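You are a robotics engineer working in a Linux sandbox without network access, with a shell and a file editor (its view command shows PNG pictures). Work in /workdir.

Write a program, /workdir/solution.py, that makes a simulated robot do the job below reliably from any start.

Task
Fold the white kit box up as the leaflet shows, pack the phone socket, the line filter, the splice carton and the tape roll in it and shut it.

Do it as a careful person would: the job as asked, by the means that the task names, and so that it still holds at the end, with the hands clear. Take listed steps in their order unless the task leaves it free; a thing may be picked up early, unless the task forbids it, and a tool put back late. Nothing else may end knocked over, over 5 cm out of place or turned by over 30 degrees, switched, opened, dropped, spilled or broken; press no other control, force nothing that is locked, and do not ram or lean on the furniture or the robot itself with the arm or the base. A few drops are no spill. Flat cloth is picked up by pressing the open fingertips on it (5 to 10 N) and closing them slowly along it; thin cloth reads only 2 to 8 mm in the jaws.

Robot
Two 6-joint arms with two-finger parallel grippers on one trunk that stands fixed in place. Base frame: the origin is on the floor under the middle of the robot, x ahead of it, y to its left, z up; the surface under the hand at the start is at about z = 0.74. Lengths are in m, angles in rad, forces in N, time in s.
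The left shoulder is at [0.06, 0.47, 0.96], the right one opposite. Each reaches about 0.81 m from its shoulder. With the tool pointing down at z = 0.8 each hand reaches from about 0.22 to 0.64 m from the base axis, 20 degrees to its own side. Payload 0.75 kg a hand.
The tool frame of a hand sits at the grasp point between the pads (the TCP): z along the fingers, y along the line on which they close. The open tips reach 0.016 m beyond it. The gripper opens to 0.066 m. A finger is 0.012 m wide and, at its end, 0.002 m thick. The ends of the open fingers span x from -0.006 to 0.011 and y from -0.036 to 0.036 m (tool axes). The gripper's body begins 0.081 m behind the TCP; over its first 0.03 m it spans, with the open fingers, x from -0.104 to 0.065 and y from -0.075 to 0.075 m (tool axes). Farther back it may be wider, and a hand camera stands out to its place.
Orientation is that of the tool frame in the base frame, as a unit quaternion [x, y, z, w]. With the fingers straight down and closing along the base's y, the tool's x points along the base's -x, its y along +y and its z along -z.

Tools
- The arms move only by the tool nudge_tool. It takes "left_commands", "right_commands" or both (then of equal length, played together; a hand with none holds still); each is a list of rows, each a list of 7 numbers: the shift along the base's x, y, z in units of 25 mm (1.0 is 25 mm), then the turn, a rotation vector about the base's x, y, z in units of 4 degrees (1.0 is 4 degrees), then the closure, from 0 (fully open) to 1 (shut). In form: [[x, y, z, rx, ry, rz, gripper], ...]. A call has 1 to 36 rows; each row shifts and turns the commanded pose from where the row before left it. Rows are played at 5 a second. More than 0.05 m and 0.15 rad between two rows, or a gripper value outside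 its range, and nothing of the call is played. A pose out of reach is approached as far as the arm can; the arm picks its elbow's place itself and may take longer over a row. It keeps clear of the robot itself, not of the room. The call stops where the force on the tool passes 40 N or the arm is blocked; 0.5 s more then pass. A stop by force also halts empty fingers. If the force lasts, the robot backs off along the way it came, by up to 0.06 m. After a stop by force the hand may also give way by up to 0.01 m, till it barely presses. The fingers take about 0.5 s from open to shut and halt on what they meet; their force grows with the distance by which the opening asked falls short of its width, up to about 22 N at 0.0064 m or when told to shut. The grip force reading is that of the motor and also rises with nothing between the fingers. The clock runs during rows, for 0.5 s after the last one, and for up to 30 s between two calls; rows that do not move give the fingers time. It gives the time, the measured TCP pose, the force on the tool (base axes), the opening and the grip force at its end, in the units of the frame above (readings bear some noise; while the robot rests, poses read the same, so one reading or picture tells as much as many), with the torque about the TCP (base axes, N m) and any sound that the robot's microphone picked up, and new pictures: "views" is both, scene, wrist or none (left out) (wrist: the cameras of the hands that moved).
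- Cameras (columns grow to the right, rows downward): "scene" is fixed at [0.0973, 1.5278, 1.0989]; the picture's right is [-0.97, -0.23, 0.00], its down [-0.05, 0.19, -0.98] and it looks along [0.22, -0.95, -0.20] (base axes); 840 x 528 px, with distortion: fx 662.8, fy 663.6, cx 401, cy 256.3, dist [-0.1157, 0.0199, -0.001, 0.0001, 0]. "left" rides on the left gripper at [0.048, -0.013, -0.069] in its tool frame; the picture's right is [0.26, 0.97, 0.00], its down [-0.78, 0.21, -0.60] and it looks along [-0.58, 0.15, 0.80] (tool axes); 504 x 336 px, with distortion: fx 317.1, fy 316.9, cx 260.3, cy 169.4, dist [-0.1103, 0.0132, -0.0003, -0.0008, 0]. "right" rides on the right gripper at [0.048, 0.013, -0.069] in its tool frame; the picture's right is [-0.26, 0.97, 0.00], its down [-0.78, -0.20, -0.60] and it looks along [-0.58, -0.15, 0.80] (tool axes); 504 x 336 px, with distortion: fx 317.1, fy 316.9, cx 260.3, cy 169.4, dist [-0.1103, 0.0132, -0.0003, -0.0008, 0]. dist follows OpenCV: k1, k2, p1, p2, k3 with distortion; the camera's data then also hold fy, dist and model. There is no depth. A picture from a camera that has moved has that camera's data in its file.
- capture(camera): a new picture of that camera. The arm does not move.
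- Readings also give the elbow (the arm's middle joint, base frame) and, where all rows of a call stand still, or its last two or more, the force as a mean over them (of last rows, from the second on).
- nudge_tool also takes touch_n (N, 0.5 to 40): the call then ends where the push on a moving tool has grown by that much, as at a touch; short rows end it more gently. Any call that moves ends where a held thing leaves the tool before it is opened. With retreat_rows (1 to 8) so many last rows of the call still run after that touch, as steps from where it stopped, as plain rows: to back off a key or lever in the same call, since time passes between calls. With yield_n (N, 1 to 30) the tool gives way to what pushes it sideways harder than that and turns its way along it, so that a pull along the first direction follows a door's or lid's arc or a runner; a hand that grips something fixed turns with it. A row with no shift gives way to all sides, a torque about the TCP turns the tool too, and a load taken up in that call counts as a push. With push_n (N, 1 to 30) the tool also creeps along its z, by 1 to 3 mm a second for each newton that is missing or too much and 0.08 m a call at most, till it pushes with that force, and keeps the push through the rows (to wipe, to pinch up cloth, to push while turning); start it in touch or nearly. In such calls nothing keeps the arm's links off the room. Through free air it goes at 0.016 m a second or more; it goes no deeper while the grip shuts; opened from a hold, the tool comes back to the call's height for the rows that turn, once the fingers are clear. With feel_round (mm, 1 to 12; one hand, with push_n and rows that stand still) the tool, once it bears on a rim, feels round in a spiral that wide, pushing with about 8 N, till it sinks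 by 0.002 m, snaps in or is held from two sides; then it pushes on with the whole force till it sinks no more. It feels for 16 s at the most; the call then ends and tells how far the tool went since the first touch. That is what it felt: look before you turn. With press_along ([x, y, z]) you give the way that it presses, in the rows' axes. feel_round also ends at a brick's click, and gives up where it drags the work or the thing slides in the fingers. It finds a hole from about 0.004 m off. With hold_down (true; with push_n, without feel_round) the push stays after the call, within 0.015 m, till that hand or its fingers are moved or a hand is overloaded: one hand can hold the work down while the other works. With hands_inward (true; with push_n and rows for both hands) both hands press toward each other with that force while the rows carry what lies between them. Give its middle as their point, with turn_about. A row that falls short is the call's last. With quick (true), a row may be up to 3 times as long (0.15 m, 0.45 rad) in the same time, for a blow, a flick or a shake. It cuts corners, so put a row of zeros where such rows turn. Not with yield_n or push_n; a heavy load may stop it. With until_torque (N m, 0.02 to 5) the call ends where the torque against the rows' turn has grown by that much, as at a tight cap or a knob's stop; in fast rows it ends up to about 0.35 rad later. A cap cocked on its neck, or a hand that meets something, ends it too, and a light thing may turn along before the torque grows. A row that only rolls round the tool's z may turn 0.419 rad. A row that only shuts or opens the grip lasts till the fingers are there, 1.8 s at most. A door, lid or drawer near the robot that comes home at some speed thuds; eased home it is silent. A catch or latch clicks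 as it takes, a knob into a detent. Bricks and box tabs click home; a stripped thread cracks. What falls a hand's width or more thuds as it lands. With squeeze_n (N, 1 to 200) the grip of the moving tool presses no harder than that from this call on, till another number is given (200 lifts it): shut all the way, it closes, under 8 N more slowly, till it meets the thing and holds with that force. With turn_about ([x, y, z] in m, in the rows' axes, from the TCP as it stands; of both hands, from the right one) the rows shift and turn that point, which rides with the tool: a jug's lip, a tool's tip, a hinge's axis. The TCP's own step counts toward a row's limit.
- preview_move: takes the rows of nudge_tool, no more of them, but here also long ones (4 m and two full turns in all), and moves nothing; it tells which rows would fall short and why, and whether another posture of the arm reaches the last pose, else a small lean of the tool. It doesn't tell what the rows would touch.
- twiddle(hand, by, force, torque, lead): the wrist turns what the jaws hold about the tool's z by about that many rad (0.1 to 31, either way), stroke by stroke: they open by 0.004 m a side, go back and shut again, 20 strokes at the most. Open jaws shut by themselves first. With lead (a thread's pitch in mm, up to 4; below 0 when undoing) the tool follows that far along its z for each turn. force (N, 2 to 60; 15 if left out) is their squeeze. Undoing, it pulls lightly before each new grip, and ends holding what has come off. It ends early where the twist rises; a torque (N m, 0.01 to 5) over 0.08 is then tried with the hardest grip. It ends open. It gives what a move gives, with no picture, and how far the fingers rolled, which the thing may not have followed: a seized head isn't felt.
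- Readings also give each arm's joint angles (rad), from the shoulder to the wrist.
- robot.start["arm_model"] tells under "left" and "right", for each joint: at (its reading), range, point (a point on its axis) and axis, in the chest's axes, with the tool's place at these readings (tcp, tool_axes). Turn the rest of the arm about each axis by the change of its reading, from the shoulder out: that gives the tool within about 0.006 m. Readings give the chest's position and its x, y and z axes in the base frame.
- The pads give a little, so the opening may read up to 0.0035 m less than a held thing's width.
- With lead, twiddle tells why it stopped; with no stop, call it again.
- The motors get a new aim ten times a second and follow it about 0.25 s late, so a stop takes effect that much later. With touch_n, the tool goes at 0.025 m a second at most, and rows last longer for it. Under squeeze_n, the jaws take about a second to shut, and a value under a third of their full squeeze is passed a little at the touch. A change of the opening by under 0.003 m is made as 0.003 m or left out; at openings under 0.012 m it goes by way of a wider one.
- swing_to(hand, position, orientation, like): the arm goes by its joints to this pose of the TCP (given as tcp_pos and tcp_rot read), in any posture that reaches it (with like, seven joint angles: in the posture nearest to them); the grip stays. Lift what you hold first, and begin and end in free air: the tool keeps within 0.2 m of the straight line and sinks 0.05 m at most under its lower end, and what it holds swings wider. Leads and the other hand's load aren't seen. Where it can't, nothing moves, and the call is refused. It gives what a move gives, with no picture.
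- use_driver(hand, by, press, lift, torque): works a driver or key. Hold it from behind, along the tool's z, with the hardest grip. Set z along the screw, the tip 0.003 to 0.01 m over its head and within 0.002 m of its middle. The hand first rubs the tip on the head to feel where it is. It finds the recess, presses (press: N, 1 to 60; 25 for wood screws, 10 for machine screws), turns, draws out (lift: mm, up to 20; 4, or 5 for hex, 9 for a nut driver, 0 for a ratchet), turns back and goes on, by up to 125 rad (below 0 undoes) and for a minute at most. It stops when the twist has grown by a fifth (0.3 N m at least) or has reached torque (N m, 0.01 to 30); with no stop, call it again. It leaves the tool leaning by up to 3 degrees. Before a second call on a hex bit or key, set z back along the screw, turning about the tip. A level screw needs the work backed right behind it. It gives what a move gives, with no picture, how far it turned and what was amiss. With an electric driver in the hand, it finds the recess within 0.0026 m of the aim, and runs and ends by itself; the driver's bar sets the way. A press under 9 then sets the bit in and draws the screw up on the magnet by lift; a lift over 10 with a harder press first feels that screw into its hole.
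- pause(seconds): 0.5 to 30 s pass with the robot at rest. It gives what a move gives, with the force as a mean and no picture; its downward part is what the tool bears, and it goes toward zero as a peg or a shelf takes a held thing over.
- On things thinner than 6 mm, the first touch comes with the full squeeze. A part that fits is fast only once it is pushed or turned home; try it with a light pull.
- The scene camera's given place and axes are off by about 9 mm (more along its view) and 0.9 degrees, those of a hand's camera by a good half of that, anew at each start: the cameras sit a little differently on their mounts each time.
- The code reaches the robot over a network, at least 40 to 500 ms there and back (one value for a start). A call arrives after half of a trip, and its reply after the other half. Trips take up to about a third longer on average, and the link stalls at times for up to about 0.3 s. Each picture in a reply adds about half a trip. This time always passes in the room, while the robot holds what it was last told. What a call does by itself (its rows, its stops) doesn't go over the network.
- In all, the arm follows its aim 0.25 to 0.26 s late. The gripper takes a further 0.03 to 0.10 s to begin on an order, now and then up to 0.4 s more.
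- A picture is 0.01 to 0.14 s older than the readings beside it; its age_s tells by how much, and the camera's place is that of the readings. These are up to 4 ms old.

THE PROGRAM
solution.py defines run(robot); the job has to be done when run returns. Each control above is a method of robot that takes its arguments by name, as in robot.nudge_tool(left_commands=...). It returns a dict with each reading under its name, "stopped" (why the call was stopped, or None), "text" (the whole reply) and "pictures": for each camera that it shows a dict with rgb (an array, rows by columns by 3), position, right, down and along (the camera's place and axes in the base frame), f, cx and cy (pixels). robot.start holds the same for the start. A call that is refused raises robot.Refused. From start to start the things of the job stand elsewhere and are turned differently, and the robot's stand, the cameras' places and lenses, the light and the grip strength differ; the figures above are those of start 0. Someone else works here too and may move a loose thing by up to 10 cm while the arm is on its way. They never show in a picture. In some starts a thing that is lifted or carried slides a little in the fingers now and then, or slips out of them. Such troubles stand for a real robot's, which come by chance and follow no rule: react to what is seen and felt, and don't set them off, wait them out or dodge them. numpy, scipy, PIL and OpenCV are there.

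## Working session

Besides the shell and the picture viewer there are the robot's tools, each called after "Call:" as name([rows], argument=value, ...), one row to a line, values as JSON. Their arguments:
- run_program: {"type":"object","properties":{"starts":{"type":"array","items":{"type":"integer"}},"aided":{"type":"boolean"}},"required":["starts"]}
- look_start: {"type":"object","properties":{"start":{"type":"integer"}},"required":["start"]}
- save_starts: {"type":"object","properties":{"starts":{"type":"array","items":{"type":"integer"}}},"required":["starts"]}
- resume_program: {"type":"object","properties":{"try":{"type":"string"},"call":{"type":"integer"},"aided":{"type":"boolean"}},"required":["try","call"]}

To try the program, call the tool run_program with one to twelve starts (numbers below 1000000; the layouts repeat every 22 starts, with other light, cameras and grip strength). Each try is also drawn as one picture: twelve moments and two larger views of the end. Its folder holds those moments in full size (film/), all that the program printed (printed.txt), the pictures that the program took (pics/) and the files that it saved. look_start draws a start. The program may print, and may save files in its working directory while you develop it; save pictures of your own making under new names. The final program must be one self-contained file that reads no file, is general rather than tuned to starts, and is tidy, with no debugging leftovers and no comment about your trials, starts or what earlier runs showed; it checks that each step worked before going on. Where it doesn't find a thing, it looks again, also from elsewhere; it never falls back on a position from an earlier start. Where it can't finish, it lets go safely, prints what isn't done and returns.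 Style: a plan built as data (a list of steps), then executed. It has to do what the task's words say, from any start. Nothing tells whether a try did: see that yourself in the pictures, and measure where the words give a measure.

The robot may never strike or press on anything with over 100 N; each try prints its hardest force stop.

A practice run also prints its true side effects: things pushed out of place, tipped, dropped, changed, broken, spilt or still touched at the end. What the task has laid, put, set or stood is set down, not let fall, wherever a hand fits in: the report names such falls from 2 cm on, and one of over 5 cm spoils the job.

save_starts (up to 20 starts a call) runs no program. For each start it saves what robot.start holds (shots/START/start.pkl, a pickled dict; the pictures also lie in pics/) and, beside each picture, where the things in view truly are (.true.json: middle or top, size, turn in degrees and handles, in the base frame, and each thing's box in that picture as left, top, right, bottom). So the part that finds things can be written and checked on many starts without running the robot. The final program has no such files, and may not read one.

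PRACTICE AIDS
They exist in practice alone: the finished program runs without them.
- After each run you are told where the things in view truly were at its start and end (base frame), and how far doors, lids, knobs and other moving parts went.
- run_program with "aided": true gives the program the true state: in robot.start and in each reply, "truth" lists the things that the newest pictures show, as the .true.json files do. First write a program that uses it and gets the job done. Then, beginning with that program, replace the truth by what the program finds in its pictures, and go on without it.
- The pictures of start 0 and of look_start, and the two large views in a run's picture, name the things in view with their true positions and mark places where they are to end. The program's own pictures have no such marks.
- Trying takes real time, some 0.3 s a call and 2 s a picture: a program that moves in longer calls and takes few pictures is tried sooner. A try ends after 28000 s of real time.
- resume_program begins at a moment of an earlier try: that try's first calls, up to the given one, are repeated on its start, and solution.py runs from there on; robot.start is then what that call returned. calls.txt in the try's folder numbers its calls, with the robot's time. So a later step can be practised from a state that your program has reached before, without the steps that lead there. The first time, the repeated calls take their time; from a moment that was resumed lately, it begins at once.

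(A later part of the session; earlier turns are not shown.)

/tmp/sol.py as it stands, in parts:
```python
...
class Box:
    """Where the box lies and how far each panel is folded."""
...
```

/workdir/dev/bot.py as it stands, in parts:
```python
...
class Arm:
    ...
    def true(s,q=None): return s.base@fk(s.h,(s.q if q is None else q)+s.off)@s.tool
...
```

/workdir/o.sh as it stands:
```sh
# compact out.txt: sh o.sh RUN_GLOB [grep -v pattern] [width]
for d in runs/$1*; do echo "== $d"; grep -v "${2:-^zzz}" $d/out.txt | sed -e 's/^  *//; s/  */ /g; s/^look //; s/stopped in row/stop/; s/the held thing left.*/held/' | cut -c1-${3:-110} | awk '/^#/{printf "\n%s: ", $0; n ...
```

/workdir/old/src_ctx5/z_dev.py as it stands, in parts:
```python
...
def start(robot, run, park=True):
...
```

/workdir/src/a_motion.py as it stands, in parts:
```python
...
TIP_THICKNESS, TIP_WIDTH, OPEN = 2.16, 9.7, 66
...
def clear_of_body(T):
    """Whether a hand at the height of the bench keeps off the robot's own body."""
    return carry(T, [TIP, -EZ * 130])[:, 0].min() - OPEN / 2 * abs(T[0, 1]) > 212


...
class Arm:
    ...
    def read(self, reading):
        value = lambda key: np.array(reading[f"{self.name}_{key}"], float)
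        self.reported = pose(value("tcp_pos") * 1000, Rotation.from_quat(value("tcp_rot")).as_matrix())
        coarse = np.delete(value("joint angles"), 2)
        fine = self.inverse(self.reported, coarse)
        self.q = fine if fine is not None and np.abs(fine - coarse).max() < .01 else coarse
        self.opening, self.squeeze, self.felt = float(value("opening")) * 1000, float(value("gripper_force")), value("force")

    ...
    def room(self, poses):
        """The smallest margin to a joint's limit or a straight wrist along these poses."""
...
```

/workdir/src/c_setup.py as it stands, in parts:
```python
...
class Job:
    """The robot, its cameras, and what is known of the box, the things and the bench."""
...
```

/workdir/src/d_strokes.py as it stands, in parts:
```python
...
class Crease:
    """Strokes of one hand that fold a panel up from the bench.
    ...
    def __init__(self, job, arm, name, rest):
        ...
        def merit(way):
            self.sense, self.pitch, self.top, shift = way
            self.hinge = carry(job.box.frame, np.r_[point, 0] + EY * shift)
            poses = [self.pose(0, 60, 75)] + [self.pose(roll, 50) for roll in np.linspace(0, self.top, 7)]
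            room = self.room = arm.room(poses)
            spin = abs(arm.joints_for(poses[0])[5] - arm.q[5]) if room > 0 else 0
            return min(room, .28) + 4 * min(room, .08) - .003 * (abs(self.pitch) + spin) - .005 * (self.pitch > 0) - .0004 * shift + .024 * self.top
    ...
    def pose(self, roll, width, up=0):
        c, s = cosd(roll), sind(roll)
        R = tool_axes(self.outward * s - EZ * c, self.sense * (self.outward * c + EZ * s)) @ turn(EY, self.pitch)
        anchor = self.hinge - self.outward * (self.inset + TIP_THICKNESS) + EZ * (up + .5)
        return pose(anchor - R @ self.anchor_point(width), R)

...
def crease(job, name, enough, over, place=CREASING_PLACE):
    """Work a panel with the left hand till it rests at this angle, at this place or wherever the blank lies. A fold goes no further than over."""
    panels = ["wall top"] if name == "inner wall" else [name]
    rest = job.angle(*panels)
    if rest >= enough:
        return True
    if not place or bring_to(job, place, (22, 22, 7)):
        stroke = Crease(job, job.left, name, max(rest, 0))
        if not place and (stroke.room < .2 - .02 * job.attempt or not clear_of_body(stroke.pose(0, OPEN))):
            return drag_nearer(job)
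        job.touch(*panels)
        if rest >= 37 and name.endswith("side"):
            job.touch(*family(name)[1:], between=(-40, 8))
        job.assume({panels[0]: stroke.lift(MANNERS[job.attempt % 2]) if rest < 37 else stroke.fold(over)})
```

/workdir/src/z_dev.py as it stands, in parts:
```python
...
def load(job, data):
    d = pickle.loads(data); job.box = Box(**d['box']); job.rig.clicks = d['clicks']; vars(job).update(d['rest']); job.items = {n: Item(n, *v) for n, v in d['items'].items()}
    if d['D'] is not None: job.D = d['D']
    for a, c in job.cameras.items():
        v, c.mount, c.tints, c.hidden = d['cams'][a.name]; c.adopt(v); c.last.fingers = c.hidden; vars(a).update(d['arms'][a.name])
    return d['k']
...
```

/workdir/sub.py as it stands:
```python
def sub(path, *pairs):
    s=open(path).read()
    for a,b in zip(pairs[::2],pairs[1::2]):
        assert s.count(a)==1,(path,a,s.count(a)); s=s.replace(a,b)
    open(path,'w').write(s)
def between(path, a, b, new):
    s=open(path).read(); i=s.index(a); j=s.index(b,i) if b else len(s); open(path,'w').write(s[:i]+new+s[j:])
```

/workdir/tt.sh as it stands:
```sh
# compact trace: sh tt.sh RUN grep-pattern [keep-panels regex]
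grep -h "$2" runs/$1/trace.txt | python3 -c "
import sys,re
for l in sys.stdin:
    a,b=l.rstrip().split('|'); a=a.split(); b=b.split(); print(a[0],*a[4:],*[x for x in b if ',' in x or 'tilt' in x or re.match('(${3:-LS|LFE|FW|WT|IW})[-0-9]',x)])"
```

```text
truly, parts that move: white kit box left side turns from 90 (shut) to 0 (open) degrees: -0 at the start, -0 to -0 on the way, -0 at the end; white kit box left front ear turns from 90 (shut) to 0 (open) degrees: 0 at the start, 0 to 0 on the way, 0 at the end; white kit box left back ear turns from 90 (shut) to 0 (open) degrees: -0 at the start, -0 to -0 on the way, -0 at the end; white kit box front wall turns from 90 (shut) to 0 (open) degrees: 0 at the start, 0 to 0 on the way, 0 at the end; white kit box inner wall turns from 90 (shut) to 0 (open) degrees: -0 at the start, -0 to -0 on the way, -0 at the end; white kit box wall top turns from 90 (shut) to 0 (open) degrees: -0 at the start, -0 to -0 on the way, -0 at the end; white kit box back wall turns from 90 (shut) to 0 (open) degrees: -0.1 at the start, -0.1 to -0.1 on the way, -0.1 at the end; white kit box right side turns from 90 (shut) to 0 (open) degrees: -0 at the start, -0 to -0 on the way, -0 at the end
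prelift: the left hand does not reach [416. -57. 832.]
prelift: the left hand does not reach [416. -57. 832.]

start 1032: the program ran to its end; ended at 129 s after 34 calls; force stops 0; side effects: none; picture: runs/061_start1032/film.png
truly, at the start (base frame, m): white kit box middle [0.377, 0.114, 0.741], turned 20.0 degrees; phone socket middle [0.329, -0.223, 0.752], turned 110.0 degrees; white kit box inside top [0.377, 0.115, 0.742], turned 20.0 degrees; line filter middle [0.623, -0.272, 0.751], turned 91.0 degrees; splice carton middle [0.491, -0.256, 0.752], turned 21.0 degrees; tape roll middle [0.578, -0.12, 0.749], turned 158.0 degrees; white kit box inner wall middle [0.437, -0.053, 0.741], turned to -0.0 degrees (shut 90.0, open 0.0); white kit box left front ear middle [0.308, -0.04, 0.741], turned to 0.0 degrees (shut 90.0, open 0.0); white kit box left side middle [0.267, 0.074, 0.741], turned to -0.0 degrees (shut 90.0, open 0.0); white kit box wall top middle [0.427, -0.027, 0.741], turned to -0.0 degrees (shut 90.0, open 0.0); white kit box left back ear middle [0.227, 0.187, 0.741], turned to -0.0 degrees (shut 90.0, open 0.0); white kit box front wall middle [0.418, 0.0, 0.741], turned to 0.0 degrees (shut 90.0, open 0.0); white kit box back wall middle [0.336, 0.227, 0.741], turned to -0.1 degrees (shut 90.0, open 0.0); white kit box right side middle [0.487, 0.153, 0.741], turned to -0.0 degrees (shut 90.0, open 0.0); white kit box left lid wing middle [0.193, 0.304, 0.741], turned to -0.0 degrees (shut 90.0, open 0.0); white kit box right back ear middle [0.446, 0.266, 0.741], turned to -0.0 degrees (shut 90.0, open 0.0)
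truly, at the end (base frame, m): white kit box middle [0.377, 0.114, 0.741], turned 20.0 degrees; phone socket middle [0.329, -0.223, 0.752], turned 110.0 degrees; white kit box inside top [0.377, 0.115, 0.742], turned 20.0 degrees; line filter middle [0.623, -0.272, 0.751], turned 91.0 degrees; splice carton middle [0.491, -0.256, 0.752], turned 21.0 degrees; tape roll middle [0.578, -0.12, 0.749], turned 158.0 degrees; white kit box left side middle [0.267, 0.074, 0.741], turned to -0.0 degrees (shut 90.0, open 0.0); white kit box left front ear middle [0.308, -0.04, 0.741], turned to 0.0 degrees (shut 90.0, open 0.0); white kit box front wall middle [0.418, 0.0, 0.741], turned to 0.0 degrees (shut 90.0, open 0.0); white kit box left back ear middle [0.227, 0.187, 0.741], turned to -0.0 degrees (shut 90.0, open 0.0); white kit box back wall middle [0.336, 0.227, 0.741], turned to -0.1 degrees (shut 90.0, open 0.0); white kit box wall top middle [0.427, -0.027, 0.741], turned to -0.0 degrees (shut 90.0, open 0.0); white kit box inner wall middle [0.437, -0.053, 0.741], turned to -0.0 degrees (shut 90.0, open 0.0); white kit box right side middle [0.487, 0.153, 0.741], turned to -0.0 degrees (shut 90.0, open 0.0); white kit box right front ear middle [0.528, 0.039, 0.741], turned to 0.0 degrees (shut 90.0, open 0.0); white kit box right back ear middle [0.446, 0.266, 0.741], turned to -0.0 degrees (shut 90.0, open 0.0)
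truly, parts that move: white kit box inner wall turns from 90 (shut) to 0 (open) degrees: -0 at the start, -0 to -0 on the way, -0 at the end; white kit box left front ear turns from 90 (shut) to 0 (open) degrees: 0 at the start, 0 to 0 on the way, 0 at the end; white kit box left side turns from 90 (shut) to 0 (open) degrees: -0 at the start, -0 to -0 on the way, -0 at the end; white kit box wall top turns from 90 (shut) to 0 (open) degrees: -0 at the start, -0 to -0 on the way, -0 at the end; white kit box left back ear turns from 90 (shut) to 0 (open) degrees: -0 at the start, -0 to -0 on the way, -0 at the end; white kit box front wall turns from 90 (shut) to 0 (open) degrees: 0 at the start, 0 to 0 on the way, 0 at the end; white kit box back wall turns from 90 (shut) to 0 (open) degrees: -0.1 at the start, -0.1 to -0.1 on the way, -0.1 at the end; white kit box right side turns from 90 (shut) to 0 (open) degrees: -0 at the start, -0 to -0 on the way, -0 at the end
prelift: the left hand does not reach [415. -58. 832.]
prelift: the left hand does not reach [415. -58. 832.]

start 1007: the program ran to its end; ended at 413 s after 137 calls; force stops 0; side effects: none; picture: runs/061_start1007/film.png
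truly, at the start (base frame, m): white kit box middle [0.37, 0.104, 0.741], turned -16.0 degrees; phone socket middle [0.334, -0.176, 0.752], turned -156.0 degrees; white kit box inside top [0.37, 0.105, 0.742], turned -16.0 degrees; line filter middle [0.653, -0.176, 0.751], turned -7.0 degrees; splice carton middle [0.448, -0.131, 0.752], turned -95.0 degrees; tape roll middle [0.522, -0.146, 0.749], turned -77.0 degrees; white kit box left side middle [0.257, 0.136, 0.741], turned to 0.0 degrees (shut 90.0, open 0.0); white kit box front wall middle [0.337, -0.012, 0.741], turned to -0.0 degrees (shut 90.0, open 0.0); white kit box back wall middle [0.403, 0.22, 0.741], turned to -0.0 degrees (shut 90.0, open 0.0); white kit box wall top middle [0.329, -0.039, 0.741], turned to -0.0 degrees (shut 90.0, open 0.0); white kit box right side middle [0.483, 0.072, 0.741], turned to 0.0 degrees (shut 90.0, open 0.0); white kit box left back ear middle [0.291, 0.252, 0.741], turned to 0.0 degrees (shut 90.0, open 0.0); white kit box inner wall middle [0.321, -0.066, 0.741], turned to -0.0 degrees (shut 90.0, open 0.0); white kit box right front ear middle [0.449, -0.045, 0.741], turned to -0.0 degrees (shut 90.0, open 0.0); white kit box right back ear middle [0.515, 0.187, 0.741], turned to 0.0 degrees (shut 90.0, open 0.0); white kit box lid middle [0.435, 0.333, 0.741], turned to 0.0 degrees (shut 90.0, open 0.0)
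truly, at the end (base frame, m): white kit box middle [0.374, 0.182, 0.741], turned -20.0 degrees; phone socket middle [0.334, -0.176, 0.752], turned -156.0 degrees; white kit box inside top [0.374, 0.183, 0.742], turned -20.0 degrees; splice carton middle [0.448, -0.131, 0.752], turned -95.0 degrees; tape roll middle [0.522, -0.146, 0.749], turned -77.0 degrees; white kit box left back ear middle [0.306, 0.335, 0.741], turned to 0.1 degrees (shut 90.0, open 0.0); white kit box left lid wing middle [0.357, 0.446, 0.741], turned to 0.4 degrees (shut 90.0, open 0.0); white kit box back wall middle [0.416, 0.295, 0.741], turned to -0.2 degrees (shut 90.0, open 0.0); white kit box lid middle [0.457, 0.405, 0.741], turned to 0.2 degrees (shut 90.0, open 0.0); white kit box left side middle [0.264, 0.223, 0.741], turned to 0.3 degrees (shut 90.0, open 0.0); white kit box lid flap middle [0.496, 0.511, 0.741], turned to 0.2 degrees (shut 90.0, open 0.0); white kit box right lid wing middle [0.56, 0.371, 0.741], turned to 0.0 degrees (shut 90.0, open 0.0); white kit box right back ear middle [0.525, 0.254, 0.741], turned to 0.1 degrees (shut 90.0, open 0.0); white kit box left front ear middle [0.222, 0.109, 0.741], turned to 0.4 degrees (shut 90.0, open 0.0); white kit box right side middle [0.484, 0.141, 0.741], turned to 0.1 degrees (shut 90.0, open 0.0); white kit box front wall middle [0.332, 0.069, 0.745], turned to 8.8 degrees (shut 90.0, open 0.0)
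truly, parts that move: white kit box left side turns from 90 (shut) to 0 (open) degrees: 0 at the start, 0 to 0.3 on the way, 0.3 at the end; white kit box front wall turns from 90 (shut) to 0 (open) degrees: -0 at the start, -0.8 to 57.2 on the way, 8.8 at the end; white kit box back wall turns from 90 (shut) to 0 (open) degrees: -0 at the start, -0.7 to 0.1 on the way, -0.2 at the end; white kit box wall top turns from 90 (shut) to 0 (open) degrees: -0 at the start, -0 to 107.3 on the way, 54.1 at the end; white kit box right side turns from 90 (shut) to 0 (open) degrees: 0 at the start, 0 to 0.1 on the way, 0.1 at the end; white kit box left back ear turns from 90 (shut) to 0 (open) degrees: 0 at the start, 0 to 0.1 on the way, 0.1 at the end; white kit box inner wall turns from 90 (shut) to 0 (open) degrees: -0 at the start, -0.5 to 24.7 on the way, 9.7 at the end; white kit box right front ear turns from 90 (shut) to 0 (open) degrees: -0 at the start, -0 to 0.5 on the way, 0.5 at the end
The box is folded, packed and shut.

start 1029: the program ran to its end; ended at 293 s after 83 calls; force stops 0; side effects: none; picture: runs/061_start1029/film.png
truly, at the start (base frame, m): white kit box middle [0.37, 0.104, 0.741], turned -16.0 degrees; phone socket middle [0.334, -0.176, 0.752], turned -156.0 degrees; white kit box inside top [0.37, 0.105, 0.742], turned -16.0 degrees; line filter middle [0.653, -0.176, 0.751], turned -7.0 degrees; splice carton middle [0.448, -0.132, 0.752], turned -95.0 degrees; tape roll middle [0.522, -0.146, 0.749], turned -77.0 degrees; white kit box front wall middle [0.337, -0.012, 0.741], turned to -0.0 degrees (shut 90.0, open 0.0); white kit box left side middle [0.257, 0.136, 0.741], turned to 0.0 degrees (shut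 90.0, open 0.0); white kit box wall top middle [0.329, -0.039, 0.741], turned to -0.0 degrees (shut 90.0, open 0.0); white kit box left front ear middle [0.224, 0.019, 0.741], turned to -0.0 degrees (shut 90.0, open 0.0); white kit box right side middle [0.483, 0.072, 0.741], turned to 0.0 degrees (shut 90.0, open 0.0); white kit box inner wall middle [0.321, -0.066, 0.741], turned to -0.0 degrees (shut 90.0, open 0.0); white kit box back wall middle [0.403, 0.22, 0.741], turned to -0.0 degrees (shut 90.0, open 0.0); white kit box right front ear middle [0.449, -0.045, 0.741], turned to -0.0 degrees (shut 90.0, open 0.0); white kit box left back ear middle [0.291, 0.252, 0.741], turned to 0.0 degrees (shut 90.0, open 0.0); white kit box right back ear middle [0.515, 0.187, 0.741], turned to 0.0 degrees (shut 90.0, open 0.0)
truly, at the end (base frame, m): white kit box middle [0.369, 0.12, 0.741], turned -17.0 degrees; phone socket middle [0.334, -0.176, 0.752], turned -156.0 degrees; white kit box inside top [0.37, 0.121, 0.742], turned -17.0 degrees; line filter middle [0.653, -0.176, 0.751], turned -7.0 degrees; splice carton middle [0.448, -0.132, 0.752], turned -95.0 degrees; tape roll middle [0.522, -0.146, 0.749], turned -77.0 degrees; white kit box left lid wing middle [0.335, 0.383, 0.741], turned to 0.0 degrees (shut 90.0, open 0.0); white kit box left back ear middle [0.292, 0.269, 0.741], turned to 0.1 degrees (shut 90.0, open 0.0); white kit box lid middle [0.438, 0.348, 0.741], turned to 0.2 degrees (shut 90.0, open 0.0); white kit box lid flap middle [0.47, 0.456, 0.741], turned to 0.0 degrees (shut 90.0, open 0.0); white kit box back wall middle [0.404, 0.236, 0.741], turned to -0.3 degrees (shut 90.0, open 0.0); white kit box left side middle [0.257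, 0.154, 0.741], turned to 0.1 degrees (shut 90.0, open 0.0); white kit box right lid wing middle [0.542, 0.321, 0.741], turned to 0.0 degrees (shut 90.0, open 0.0); white kit box right back ear middle [0.516, 0.202, 0.741], turned to 0.1 degrees (shut 90.0, open 0.0); white kit box inner wall middle [0.325, -0.029, 0.778], turned to 8.5 degrees (shut 90.0, open 0.0)
truly, parts that move: white kit box front wall turns from 90 (shut) to 0 (open) degrees: -0 at the start, -0.1 to 62.1 on the way, 9.2 at the end; white kit box left side turns from 90 (shut) to 0 (open) degrees: 0 at the start, 0 to 0.1 on the way, 0.1 at the end; white kit box wall top turns from 90 (shut) to 0 (open) degrees: -0 at the start, -0 to 108.9 on the way, 54.3 at the end; white kit box left front ear turns from 90 (shut) to 0 (open) degrees: -0 at the start, -0 to 0.3 on the way, 0.3 at the end; white kit box right side turns from 90 (shut) to 0 (open) degrees: 0 at the start, 0 to 0.1 on the way, 0.1 at the end; white kit box inner wall turns from 90 (shut) to 0 (open) degrees: -0 at the start, -0 to 20.9 on the way, 8.5 at the end; white kit box back wall turns from 90 (shut) to 0 (open) degrees: -0 at the start, -0.6 to 0.1 on the way, -0.3 at the end; white kit box right front ear turns from 90 (shut) to 0 (open) degrees: -0 at the start, -0 to 0.3 on the way, 0.3 at the end
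The box is folded, packed and shut.

start 1004: the program ran to its end; ended at 148 s after 36 calls; force stops 0; side effects: none; picture: runs/061_start1004/film.png
truly, at the start (base frame, m): white kit box middle [0.421, 0.092, 0.741], turned 6.0 degrees; phone socket middle [0.322, -0.235, 0.752], turned -99.0 degrees; white kit box inside top [0.421, 0.093, 0.742], turned 6.0 degrees; line filter middle [0.441, -0.206, 0.751], turned -88.0 degrees; splice carton middle [0.549, -0.219, 0.752], turned -80.0 degrees; tape roll middle [0.652, -0.23, 0.749], turned -173.0 degrees; white kit box inner wall middle [0.44, -0.084, 0.741], turned to -0.0 degrees (shut 90.0, open 0.0); white kit box left side middle [0.304, 0.079, 0.741], turned to 0.0 degrees (shut 90.0, open 0.0); white kit box left front ear middle [0.318, -0.041, 0.741], turned to -0.0 degrees (shut 90.0, open 0.0); white kit box wall top middle [0.437, -0.057, 0.741], turned to -0.0 degrees (shut 90.0, open 0.0); white kit box left back ear middle [0.292, 0.199, 0.741], turned to 0.0 degrees (shut 90.0, open 0.0); white kit box front wall middle [0.434, -0.028, 0.741], turned to -0.0 degrees (shut 90.0, open 0.0); white kit box back wall middle [0.408, 0.212, 0.741], turned to -0.0 degrees (shut 90.0, open 0.0); white kit box right front ear middle [0.55, -0.017, 0.741], turned to -0.0 degrees (shut 90.0, open 0.0); white kit box right side middle [0.537, 0.104, 0.741], turned to 0.0 degrees (shut 90.0, open 0.0); white kit box left lid wing middle [0.287, 0.32, 0.741], turned to 0.0 degrees (shut 90.0, open 0.0)
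truly, at the end (base frame, m): white kit box middle [0.421, 0.092, 0.741], turned 6.0 degrees; phone socket middle [0.322, -0.235, 0.752], turned -99.0 degrees; white kit box inside top [0.421, 0.093, 0.742], turned 6.0 degrees; line filter middle [0.441, -0.206, 0.751], turned -88.0 degrees; splice carton middle [0.549, -0.219, 0.752], turned -80.0 degrees; tape roll middle [0.652, -0.23, 0.749], turned -173.0 degrees; white kit box left front ear middle [0.318, -0.041, 0.741], turned to -0.0 degrees (shut 90.0, open 0.0); white kit box left side middle [0.304, 0.079, 0.741], turned to 0.0 degrees (shut 90.0, open 0.0); white kit box front wall middle [0.434, -0.028, 0.741], turned to -0.0 degrees (shut 90.0, open 0.0); white kit box wall top middle [0.437, -0.057, 0.741], turned to -0.0 degrees (shut 90.0, open 0.0); white kit box inner wall middle [0.44, -0.084, 0.741], turned to -0.0 degrees (shut 90.0, open 0.0); white kit box left back ear middle [0.292, 0.199, 0.741], turned to 0.0 degrees (shut 90.0, open 0.0); white kit box right front ear middle [0.55, -0.017, 0.741], turned to -0.0 degrees (shut 90.0, open 0.0); white kit box back wall middle [0.408, 0.212, 0.741], turned to -0.0 degrees (shut 90.0, open 0.0); white kit box right side middle [0.537, 0.104, 0.741], turned to 0.0 degrees (shut 90.0, open 0.0); white kit box right back ear middle [0.524, 0.223, 0.741], turned to 0.0 degrees (shut 90.0, open 0.0)
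truly, parts that move: white kit box inner wall turns from 90 (shut) to 0 (open) degrees: -0 at the start, -0 to -0 on the way, -0 at the end; white kit box left side turns from 90 (shut) to 0 (open) degrees: 0 at the start, 0 to 0 on the way, 0 at the end; white kit box left front ear turns from 90 (shut) to 0 (open) degrees: -0 at the start, -0 to -0 on the way, -0 at the end; white kit box wall top turns from 90 (shut) to 0 (open) degrees: -0 at the start, -0 to -0 on the way, -0 at the end; white kit box left back ear turns from 90 (shut) to 0 (open) degrees: 0 at the start, 0 to 0 on the way, 0 at the end; white kit box front wall turns from 90 (shut) to 0 (open) degrees: -0 at the start, -0 to -0 on the way, -0 at the end; white kit box back wall turns from 90 (shut) to 0 (open) degrees: -0 at the start, -0 to -0 on the way, -0 at the end; white kit box right front ear turns from 90 (shut) to 0 (open) degrees: -0 at the start, -0 to -0 on the way, -0 at the end
prelift: the left hand does not reach [432. -85. 832.]
prelift: the left hand does not reach [432. -84. 832.]

start 1026: the program ran to its end; ended at 166 s after 40 calls; force stops 0; side effects: none; picture: runs/061_start1026/film.png
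truly, at the start (base frame, m): white kit box middle [0.421, 0.092, 0.741], turned 6.0 degrees; phone socket middle [0.322, -0.235, 0.752], turned -99.0 degrees; white kit box inside top [0.421, 0.093, 0.742], turned 6.0 degrees; line filter middle [0.441, -0.206, 0.751], turned -88.0 degrees; splice carton middle [0.549, -0.219, 0.752], turned -80.0 degrees; tape roll middle [0.652, -0.23, 0.749], turned -173.0 degrees; white kit box left side middle [0.304, 0.079, 0.741], turned to 0.0 degrees (shut 90.0, open 0.0); white kit box left back ear middle [0.292, 0.199, 0.741], turned to 0.0 degrees (shut 90.0, open 0.0); white kit box left front ear middle [0.318, -0.041, 0.741], turned to -0.0 degrees (shut 90.0, open 0.0); white kit box front wall middle [0.434, -0.028, 0.741], turned to -0.0 degrees (shut 90.0, open 0.0); white kit box back wall middle [0.408, 0.212, 0.741], turned to -0.0 degrees (shut 90.0, open 0.0); white kit box wall top middle [0.437, -0.057, 0.741], turned to -0.0 degrees (shut 90.0, open 0.0); white kit box inner wall middle [0.44, -0.084, 0.741], turned to -0.0 degrees (shut 90.0, open 0.0); white kit box right side middle [0.537, 0.104, 0.741], turned to 0.0 degrees (shut 90.0, open 0.0); white kit box right back ear middle [0.524, 0.223, 0.741], turned to 0.0 degrees (shut 90.0, open 0.0); white kit box right front ear middle [0.55, -0.017, 0.741], turned to -0.0 degrees (shut 90.0, open 0.0)
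truly, at the end (base frame, m): white kit box middle [0.421, 0.092, 0.741], turned 6.0 degrees; phone socket middle [0.322, -0.235, 0.752], turned -99.0 degrees; white kit box inside top [0.421, 0.093, 0.742], turned 6.0 degrees; line filter middle [0.441, -0.206, 0.751], turned -88.0 degrees; splice carton middle [0.549, -0.219, 0.752], turned -80.0 degrees; tape roll middle [0.652, -0.23, 0.749], turned -173.0 degrees; white kit box left front ear middle [0.318, -0.041, 0.741], turned to -0.0 degrees (shut 90.0, open 0.0); white kit box inner wall middle [0.44, -0.084, 0.741], turned to -0.0 degrees (shut 90.0, open 0.0); white kit box wall top middle [0.437, -0.057, 0.741], turned to -0.0 degrees (shut 90.0, open 0.0); white kit box front wall middle [0.434, -0.028, 0.741], turned to -0.0 degrees (shut 90.0, open 0.0); white kit box left side middle [0.304, 0.079, 0.741], turned to 0.0 degrees (shut 90.0, open 0.0); white kit box right front ear middle [0.55, -0.017, 0.741], turned to -0.0 degrees (shut 90.0, open 0.0); white kit box left back ear middle [0.292, 0.199, 0.741], turned to 0.0 degrees (shut 90.0, open 0.0); white kit box right side middle [0.537, 0.104, 0.741], turned to 0.0 degrees (shut 90.0, open 0.0); white kit box back wall middle [0.408, 0.212, 0.741], turned to -0.0 degrees (shut 90.0, open 0.0); white kit box right back ear middle [0.524, 0.223, 0.741], turned to 0.0 degrees (shut 90.0, open 0.0)
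truly, parts that move: white kit box left side turns from 90 (shut) to 0 (open) degrees: 0 at the start, 0 to 0 on the way, 0 at the end; white kit box left back ear turns from 90 (shut) to 0 (open) degrees: 0 at the start, 0 to 0 on the way, 0 at the end; white kit box left front ear turns from 90 (shut) to 0 (open) degrees: -0 at the start, -0 to -0 on the way, -0 at the end; white kit box front wall turns from 90 (shut) to 0 (open) degrees: -0 at the start, -0 to -0 on the way, -0 at the end; white kit box back wall turns from 90 (shut) to 0 (open) degrees: -0 at the start, -0 to -0 on the way, -0 at the end; white kit box wall top turns from 90 (shut) to 0 (open) degrees: -0 at the start, -0 to -0 on the way, -0 at the end; white kit box inner wall turns from 90 (shut) to 0 (open) degrees: -0 at the start, -0 to -0 on the way, -0 at the end; white kit box right side turns from 90 (shut) to 0 (open) degrees: 0 at the start, 0 to 0 on the way, 0 at the end
prelift: the left hand does not reach [433. -85. 832.]
prelift: the left hand does not reach [433. -86. 832.]

start 2018: the program ran to its end; ended at 150 s after 44 calls; force stops 0; side effects: none; picture: runs/061_start2018/film.png
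truly, at the start (base frame, m): white kit box middle [0.352, 0.08, 0.741], turned 5.0 degrees; phone socket middle [0.306, -0.151, 0.753], turned 6.0 degrees; white kit box inside top [0.352, 0.082, 0.742], turned 5.0 degrees; line filter middle [0.616, 0.094, 0.751], turned -132.0 degrees; splice carton middle [0.478, -0.124, 0.754], turned 129.0 degrees; tape roll middle [0.663, -0.128, 0.749], turned 175.0 degrees; white kit box back wall middle [0.341, 0.201, 0.741], turned to 0.0 degrees (shut 90.0, open 0.0); white kit box inner wall middle [0.368, -0.096, 0.741], turned to -0.0 degrees (shut 90.0, open 0.0); white kit box left back ear middle [0.225, 0.189, 0.741], turned to 0.0 degrees (shut 90.0, open 0.0); white kit box left side middle [0.236, 0.07, 0.741], turned to -0.0 degrees (shut 90.0, open 0.0); white kit box wall top middle [0.366, -0.068, 0.741], turned to -0.0 degrees (shut 90.0, open 0.0); white kit box front wall middle [0.363, -0.04, 0.741], turned to 0.0 degrees (shut 90.0, open 0.0); white kit box right back ear middle [0.457, 0.21, 0.741], turned to 0.0 degrees (shut 90.0, open 0.0); white kit box right side middle [0.469, 0.091, 0.741], turned to 0.0 degrees (shut 90.0, open 0.0); white kit box lid middle [0.331, 0.317, 0.741], turned to 0.0 degrees (shut 90.0, open 0.0); white kit box left front ear middle [0.247, -0.051, 0.741], turned to -0.0 degrees (shut 90.0, open 0.0)
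truly, at the end (base frame, m): white kit box middle [0.352, 0.08, 0.741], turned 5.0 degrees; phone socket middle [0.306, -0.151, 0.753], turned 6.0 degrees; white kit box inside top [0.352, 0.082, 0.742], turned 5.0 degrees; line filter middle [0.616, 0.094, 0.751], turned -132.0 degrees; splice carton middle [0.474, -0.105, 0.754], turned 127.0 degrees; tape roll middle [0.663, -0.128, 0.749], turned 175.0 degrees; white kit box back wall middle [0.341, 0.201, 0.741], turned to -0.0 degrees (shut 90.0, open 0.0); white kit box right back ear middle [0.457, 0.211, 0.741], turned to 0.0 degrees (shut 90.0, open 0.0); white kit box right side middle [0.469, 0.091, 0.741], turned to 0.0 degrees (shut 90.0, open 0.0); white kit box left back ear middle [0.225, 0.189, 0.741], turned to 0.0 degrees (shut 90.0, open 0.0); white kit box lid middle [0.33, 0.317, 0.741], turned to 0.0 degrees (shut 90.0, open 0.0); white kit box left side middle [0.236, 0.07, 0.741], turned to 0.0 degrees (shut 90.0, open 0.0); white kit box right lid wing middle [0.438, 0.331, 0.741], turned to 0.0 degrees (shut 90.0, open 0.0); white kit box front wall middle [0.363, -0.04, 0.741], turned to -0.0 degrees (shut 90.0, open 0.0); white kit box right front ear middle [0.48, -0.03, 0.741], turned to 0.0 degrees (shut 90.0, open 0.0); white kit box wall top middle [0.366, -0.068, 0.741], turned to -0.0 degrees (shut 90.0, open 0.0)
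truly, parts that move: white kit box back wall turns from 90 (shut) to 0 (open) degrees: 0 at the start, 0 to 0 on the way, -0 at the end; white kit box inner wall turns from 90 (shut) to 0 (open) degrees: -0 at the start, -0 to -0 on the way, 0 at the end; white kit box left back ear turns from 90 (shut) to 0 (open) degrees: 0 at the start, 0 to 0 on the way, 0 at the end; white kit box left side turns from 90 (shut) to 0 (open) degrees: -0 at the start, -0 to -0 on the way, 0 at the end; white kit box wall top turns from 90 (shut) to 0 (open) degrees: -0 at the start, -0 to -0 on the way, -0 at the end; white kit box front wall turns from 90 (shut) to 0 (open) degrees: 0 at the start, 0 to 0 on the way, -0 at the end; white kit box right back ear turns from 90 (shut) to 0 (open) degrees: 0 at the start, 0 to 0 on the way, 0 at the end; white kit box right side turns from 90 (shut) to 0 (open) degrees: 0 at the start, 0 to 0 on the way, 0 at the end
way clear for the blank: the splice carton has slipped
way clear for the blank: the left hand does not reach [405. -24. 811.]
way clear for the blank: the left hand does not reach [405. -24. 811.]

start 2003: the program ran to its end; ended at 185 s after 62 calls; force stops 0; side effects: none; picture: runs/061_start2003/film.png
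truly, at the start (base frame, m): white kit box middle [0.35, 0.159, 0.741], turned 11.0 degrees; phone socket middle [0.456, -0.096, 0.752], turned -75.0 degrees; white kit box inside top [0.35, 0.16, 0.742], turned 11.0 degrees; line filter middle [0.557, -0.015, 0.751], turned 107.0 degrees; splice carton middle [0.31, -0.12, 0.752], turned 74.0 degrees; tape roll middle [0.549, -0.149, 0.749], turned -177.0 degrees; white kit box right side middle [0.465, 0.182, 0.741], turned to 0.0 degrees (shut 90.0, open 0.0); white kit box right back ear middle [0.441, 0.299, 0.741], turned to 0.0 degrees (shut 90.0, open 0.0); white kit box back wall middle [0.326, 0.277, 0.741], turned to -0.0 degrees (shut 90.0, open 0.0); white kit box inner wall middle [0.385, -0.015, 0.741], turned to -0.0 degrees (shut 90.0, open 0.0); white kit box right front ear middle [0.489, 0.062, 0.741], turned to -0.0 degrees (shut 90.0, open 0.0); white kit box front wall middle [0.374, 0.04, 0.741], turned to -0.0 degrees (shut 90.0, open 0.0); white kit box wall top middle [0.38, 0.012, 0.741], turned to -0.0 degrees (shut 90.0, open 0.0); white kit box left side middle [0.235, 0.136, 0.741], turned to 0.0 degrees (shut 90.0, open 0.0); white kit box left front ear middle [0.26, 0.017, 0.741], turned to -0.0 degrees (shut 90.0, open 0.0); white kit box left back ear middle [0.212, 0.253, 0.741], turned to 0.0 degrees (shut 90.0, open 0.0)
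truly, at the end (base frame, m): white kit box middle [0.35, 0.159, 0.741], turned 11.0 degrees; phone socket middle [0.44, 0.621, 0.752], turned -62.0 degrees; white kit box inside top [0.35, 0.16, 0.742], turned 11.0 degrees; line filter middle [0.557, -0.015, 0.751], turned 107.0 degrees; splice carton middle [0.369, 0.698, 0.752], turned 88.0 degrees; tape roll middle [0.549, -0.149, 0.749], turned -177.0 degrees; white kit box left side middle [0.235, 0.136, 0.741], turned to 0.0 degrees (shut 90.0, open 0.0); white kit box left back ear middle [0.212, 0.253, 0.741], turned to 0.0 degrees (shut 90.0, open 0.0); white kit box left front ear middle [0.26, 0.017, 0.741], turned to -0.0 degrees (shut 90.0, open 0.0); white kit box back wall middle [0.326, 0.277, 0.741], turned to -0.0 degrees (shut 90.0, open 0.0); white kit box front wall middle [0.374, 0.04, 0.741], turned to -0.0 degrees (shut 90.0, open 0.0); white kit box wall top middle [0.38, 0.012, 0.741], turned to -0.0 degrees (shut 90.0, open 0.0); white kit box inner wall middle [0.385, -0.015, 0.741], turned to -0.0 degrees (shut 90.0, open 0.0); white kit box right side middle [0.465, 0.182, 0.741], turned to 0.0 degrees (shut 90.0, open 0.0); white kit box left lid wing middle [0.196, 0.374, 0.741], turned to 0.0 degrees (shut 90.0, open 0.0); white kit box right back ear middle [0.441, 0.299, 0.741], turned to 0.0 degrees (shut 90.0, open 0.0)
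truly, parts that move: white kit box right side turns from 90 (shut) to 0 (open) degrees: 0 at the start, 0 to 0 on the way, 0 at the end; white kit box right back ear turns from 90 (shut) to 0 (open) degrees: 0 at the start, 0 to 0 on the way, 0 at the end; white kit box back wall turns from 90 (shut) to 0 (open) degrees: -0 at the start, -0 to -0 on the way, -0 at the end; white kit box inner wall turns from 90 (shut) to 0 (open) degrees: -0 at the start, -0 to -0 on the way, -0 at the end; white kit box right front ear turns from 90 (shut) to 0 (open) degrees: -0 at the start, -0 to -0 on the way, -0 at the end; white kit box front wall turns from 90 (shut) to 0 (open) degrees: -0 at the start, -0 to -0 on the way, -0 at the end; white kit box wall top turns from 90 (shut) to 0 (open) degrees: -0 at the start, -0 to -0 on the way, -0 at the end; white kit box left side turns from 90 (shut) to 0 (open) degrees: 0 at the start, 0 to 0 on the way, 0 at the end
left side up: a move was stopped: out of reach
left side up: a move was stopped: out of reach
```

```bash
cd /workdir; sh o.sh 061_start2 'cal ' 170 | cut -c1-1500; grep -h 'transfer\|set_down\|withdraw' runs/061_start2018/trace.txt | head -16 | cut -c1-150
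```

```text
== runs/061_start2003

# 0 blank found and left hand calibrated c0 t0: c18 1.00 d0.5  | 
# 1 way clear for the blank c18 t67: see c19 phone 473,-82 e1,-0 | see c19 line f 571,2 e2,1 | see c19 splice 330,-110 e1,0 | plan l phone n76 tilt34 skew0 -> 434,636  | see c21 line f 571,5 e3,1 | see c21 phone 474,-80 e2,-0 | plan l phone n76 tilt34 skew0 -> 434,636  | plan l splice n66 tilt24 skew0 -> 362,708  | see c30 splice 329,-110 e0,-1 | plan l splice n66 tilt24 skew0 -> 362,708  | 
# 2 left side up c40 t139: ! 42 left hand out of reach, approached as far as the arm can: row 3 (row 3: the arm would meet the robot's body; short by 0.009 m and  | TROUBLE c42 a move was stopped: out of reach | c50 1.00 d0.7 -0.5,0.5,-0.0 LS1/0 | ! 52 left hand out of reach, approached as far as the arm can: row 3 (row 3: the arm would meet the robot's body; short by 0.006 m and  | TROUBLE c52 a move was stopped: out of reach | c60 0.97 d0.6 -0.2,1.0,-0.1 LS-0/0 | ! 62 left hand out of reach, approached as far as the arm can: row 3 (row 3: the arm would meet the robot's body; short by 0.009 m and  | TROUBLE c62 a move was stopped: out of reach | real 216 sim 184.8 |  | 
== runs/061_start2018

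# 0 blank found and left hand calibrated c0 t0: c18 0.93 d0.8  | 
# 1 way clear for the blank c18 t68: see c21 line f 609,87 e2,1 | see c21 splice 470,-128 e2,-0 | plan l splice n75 tilt46 skew0 -> 470,600  | see c25 splice 473,-128 e4,-1 | plan l splice n75 tilt46 skew0 -> 470,600  | ! 31 stop 6 (left hand): held | TROUBLE c31 the splice carton has slipped | c39 0.89 d0.8 -0.5,0.3,-0.1 | see c40 splice 466,-108 e1,0 | plan l splice n75 tilt45 skew0 -> 470,600  | TROUBLE c40 the left hand does not reach [405. -24. 811.] | c42 1.00 d0.5 0.2,0.3,-0.1 | plan l splice n75 tilt45 skew0 -> 470,600  | TROUBLE c42 the left hand does not reach [405. -24. 811.] | c44 0.92 d0.5 -0.3,-0.1,-0.2 | plan l splice n75 tilt45 skew0 -> 470,600  | TROUBLE c44 the left hand does not reach [405. -24. 811.] | real 171 sim 149.9 |  | 
19:07:28
c24 t100 picture_from:1091 transfer:1809 l[68,-151,65]e[-2,-3,4] w66.0/66 g0 F8 | -0.1,-0.0,-0.1 
c25 t101 picture_from:1091 transfer:1809 l[69,-150,64]e[-1,-2,3] w66.0/66 g0 F6 | -0.1,-0.0,-0.1 
c26 t104 transfer:1820 <genexpr>:1886 l[107,-220,57]e[-3,-3,0] w66.0/66 g0 F19 spli[-1,4,-45]t2 | -0.1,-0.0,-0.1 
c27 t105 transfer:1821 <genexpr>:1886 l[107,-221,42]e[-3,-4,2] w66.0/66 g0 F15 spli[-1,6,-30]t2 | -0.1,-0.0,-0.1 
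c28 t106 settle:374 transfer:1822 l[110,-218,40]e[0,-1,0] w66.0/66 g0 F22 spli[-4,3,-28]t2 | -0.1,-0.0,-0.1 
c29 t107 transfer:1824 <genexpr>:1886 l[111,-219,14]e[1,-2,2] w66.0/66 g0 F18 spli[-5,4,-1]t2 | -0.1,-0.0,-0.1 
c30 t109 transfer:1827 <genexpr>:1886 l[112,-220,14]e[2,-3,2] w44.7/0 g23 F17 spli[-5,5,-2]t2 | -0.0,-0.0,-0.0 
c31 t112 transfer:1832 <genexpr>:1886 l[117,-152,27]e[4,-467,-1] w0.0/0 g18 F3 spli[-9,-45,-14]t2 | -0.0,-0.0,-0.0 
c32 t113 withdraw:1076 reach:1953 l[119,-153,34]e[2,-1,7] w12.1/12 g0 F5 | -0.0,-0.0,-0.0 
c33 t114 withdraw:1076 reach:1953 l[103,-113,95]e[7,-6,19] w12.1/12 g0 F12 | -0.0,-0.0,-0.0 
c34 t116 withdraw:1076 reach:1953 l[103,-113,154]e[7,-6,19] w12.1/12 g0 F6 | -0.0,-0.0,-0.0 
c36 t117 park:1063 withdraw:1079 r[-82,-474,259]e[1,1,0] w66.0/66 g0 F5 | -0.0,-0.0,-0.0 
c38 t122 park:1063 withdraw:1079 l[-21,324,257]e[0,1,-1] w12.1/12 g0 F8 | -0.1,-0.1,-0.1 
c41 t138 park:1063 withdraw:1079 l[-22,324,258]e[0,0,-1] w66.0/66 g0 F7 | -0.5,0.3,-0.2 
c43 t146 park:1063 withdraw:1079 l[-19,323,258]e[2,0,0] w66.0/66 g0 F7 | 0.1,0.3,-0.2 
```

```bash
cd /workdir; sh o.sh 061_start1007 'cal ' 70 | tail -4 | cut -c1-700; for r in 061_start1007 061_start1029; do echo "== $r"; sh tt.sh $r 'scoop.*inner_wall_creased' 'FW|WT|IW'; done 2>&1 | cut -c1-170
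```

```text
# 3 prelift c31 t130: c40 1.00 d0.7 1.0,0.7,-0.0 WT2/1 | c49 1.00 d0.7 0.3,1.4,0.1 WT5/5 | c58 1.00 d0.7 0.2,0.9,0.1 WT9/8 | c67 1.00 d0.7 0.1,1.4,0.2 WT10/10 | c75 0.99 d0.6 0.4,0.7,0.1 WT11/11 | c82 1.00 d0.6 0.5,1.1,0.1 WT12/12 | c91 0.99 d0.9 0.7,1.0,0.1 WT11/14 | c100 1.00 d0.7 0.2,1.4,0.0 WT14/14 | 
# 4 front wall up c100 t299: c115 1.00 d1.4 0.3,1.0,0.1 FW25/25 WT19/19 | c116+ 0.99 d0.9 0.8,0.7,-0.1 FW25/25 WT19/19 | 
# 5 inner wall creased c116 t350: c136 1.00 d0.6 0.6,0.8,-0.1 FW8/9 WT63/64 | real 439 sim 413.1 | FW9 | 
19:07:28
== 061_start1007
c122 r[-1,-197,81]e[-1,2,1] w33.3/34 g0 F6 0.9,0.6,0.0 WT10 IW10
c123 r[-1,-198,15]e[0,2,1] w33.3/34 g0 F8 0.9,0.6,0.0 WT10 IW10
c126 r[1,-170,21]e[1,-1,0] w33.3/34 g0 F5 0.9,0.6,0.0 WT16 IW16
c127 r[2,-156,22]e[1,-2,-1] w42.7/44 g0 F3 0.9,0.6,0.0 WT17 IW17
c128 r[2,-145,23]e[1,-4,-4] w45.8/46 g2 F11 0.9,0.6,0.0 WT21 IW19
c129 r[2,-143,24]e[0,-8,-10] w46.2/46 g2 F8 0.9,0.6,0.0 WT24 IW21
c130 r[2,-137,30]e[0,-7,-10] w44.1/44 g2 F7 0.8,0.8,0.1 WT58 IW22
c131 r[2,-123,43]e[2,-1,0] w40.3/40 g0 F10 0.8,0.8,0.1 WT92 IW21
c132 r[2,-116,39]e[2,-2,0] w36.4/36 g0 F12 0.8,0.8,0.1 WT107 IW21
c133 r[2,-191,66]e[1,-1,-1] w60.5/60 g0 F9 0.8,0.8,0.1 WT54 IW10
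== 061_start1029
c73 r[-1,-197,81]e[0,2,1] w33.6/34 g0 F8 0.5,0.2,0.0 WT2 IW8
c74 r[0,-197,16]e[1,2,2] w33.6/34 g0 F7 0.5,0.2,0.0 WT2 IW8
c77 r[2,-170,20]e[2,-1,-1] w33.9/34 g1 F5 0.5,0.4,0.0 WT11 IW17
c78 r[5,-115,39]e[5,-2,0] w36.0/36 g1 F10 0.2,0.6,0.1 WT109 IW19
c79 r[-2,-189,68]e[-1,2,1] w60.6/60 g0 F9 0.2,0.6,0.1 WT54 IW8
```

```bash
cd /workdir; python3 - <<'E'
from sub import sub
sub('src/d_strokes.py','''        if not place and (stroke.room < .2 - .02 * job.attempt or not clear_of_body(stroke.pose(0, OPEN))):''','''        if not place and stroke.room < .2 - .02 * job.attempt:''',
'''            room = self.room = arm.room(poses)
''','''            room = self.room = arm.room(poses) if clear_of_body(pose(self.outward * (self.inset - 7)) @ self.pose(0, OPEN)) else -1
''')
E
cat > t3.py <<'E'
import sys,pickle,numpy as np
exec(''.join(open(f).read() for f in sorted(__import__('glob').glob('src/[a-m]_*.py'))))
class R: pass
r=R(); r.start=pickle.load(open('shots/0/start.pkl','rb')); job=Job(r)
import json
for i in range(22):
    t=json.load(open(f'shots/{i}/pics/000_scene.true.json')); t=t if isinstance(t,list) else t.get('things',t)
    b=[x for x in t if x['name']=='white kit box'][0]; job.box=Box(b['centre'][0]*1000,b['centre'][1]*1000,b['yaw'])
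    o=[]
    for rest in (0,22,45):
        s=Crease(job,job.left,'left side',rest); o.append(f'{s.room:.2f} p{s.pitch}')
    print(i,round(job.box.x),round(job.box.y),job.box.yaw,o)
for dx in (0,-10,-22):
    job.box=Box(385+dx,165,0); print(dx,[(n[:7],round(Crease(job,job.left,n,r).room,2)) for n in ('left side','left lid wing') for r in (0,45,65)])
E
python3 t3.py
```

```text
0 441 353 50.0 ['0.52 p0', '0.52 p0', '0.51 p0']
1 350 159 11.0 ['-1.00 p0', '-1.00 p0', '-1.00 p0']
2 411 174 37.0 ['0.41 p0', '0.41 p0', '0.40 p0']
3 480 17 5.0 ['0.18 p-28', '0.18 p-28', '0.16 p-28']
4 393 123 7.0 ['0.28 p0', '0.28 p0', '0.28 p0']
5 453 145 34.0 ['0.34 p0', '0.34 p0', '0.33 p0']
6 453 129 18.0 ['0.32 p0', '0.32 p0', '0.30 p0']
7 514 222 -15.0 ['0.08 p0', '0.08 p0', '0.08 p-28']
8 468 290 -3.0 ['0.32 p0', '0.32 p0', '0.29 p0']
9 454 86 3.0 ['0.29 p-20', '0.29 p-20', '0.28 p20']
10 467 276 -24.0 ['0.29 p0', '0.29 p0', '0.25 p0']
11 419 178 7.0 ['0.32 p0', '0.32 p0', '0.30 p0']
12 486 170 23.0 ['0.32 p0', '0.32 p0', '0.30 p0']
13 472 229 21.0 ['0.29 p0', '0.29 p0', '0.28 p0']
14 421 92 6.0 ['0.28 p0', '0.28 p0', '0.27 p0']
15 464 47 -17.0 ['0.14 p-28', '0.14 p-28', '0.09 p-28']
16 352 80 5.0 ['-1.00 p0', '-1.00 p0', '-1.00 p0']
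17 370 104 -16.0 ['0.28 p0', '0.28 p0', '0.29 p0']
18 473 211 17.0 ['0.31 p0', '0.31 p0', '0.29 p0']
19 472 221 -17.0 ['0.22 p0', '0.22 p0', '0.19 p0']
20 377 114 20.0 ['0.34 p0', '0.34 p0', '0.33 p0']
21 435 16 -16.0 ['0.09 p-28', '0.09 p-28', '0.14 p-28']
0 [('left si', np.float64(0.36)), ('left si', np.float64(0.34)), ('left si', np.float64(0.31)), ('left li', np.float64(0.28)), ('left li', np.float64(0.3)), ('left li', np.float64(0.31))]
-10 [('left si', np.float64(0.38)), ('left si', np.float64(0.36)), ('left si', np.float64(0.34)), ('left li', np.float64(0.26)), ('left li', np.float64(0.28)), ('left li', np.float64(0.3))]
-22 [('left si', np.float64(0.4)), ('left si', np.float64(0.38)), ('left si', np.float64(0.36)), ('left li', np.float64(0.36)), ('left li', np.float64(0.26)), ('left li', np.float64(0.27))]
```

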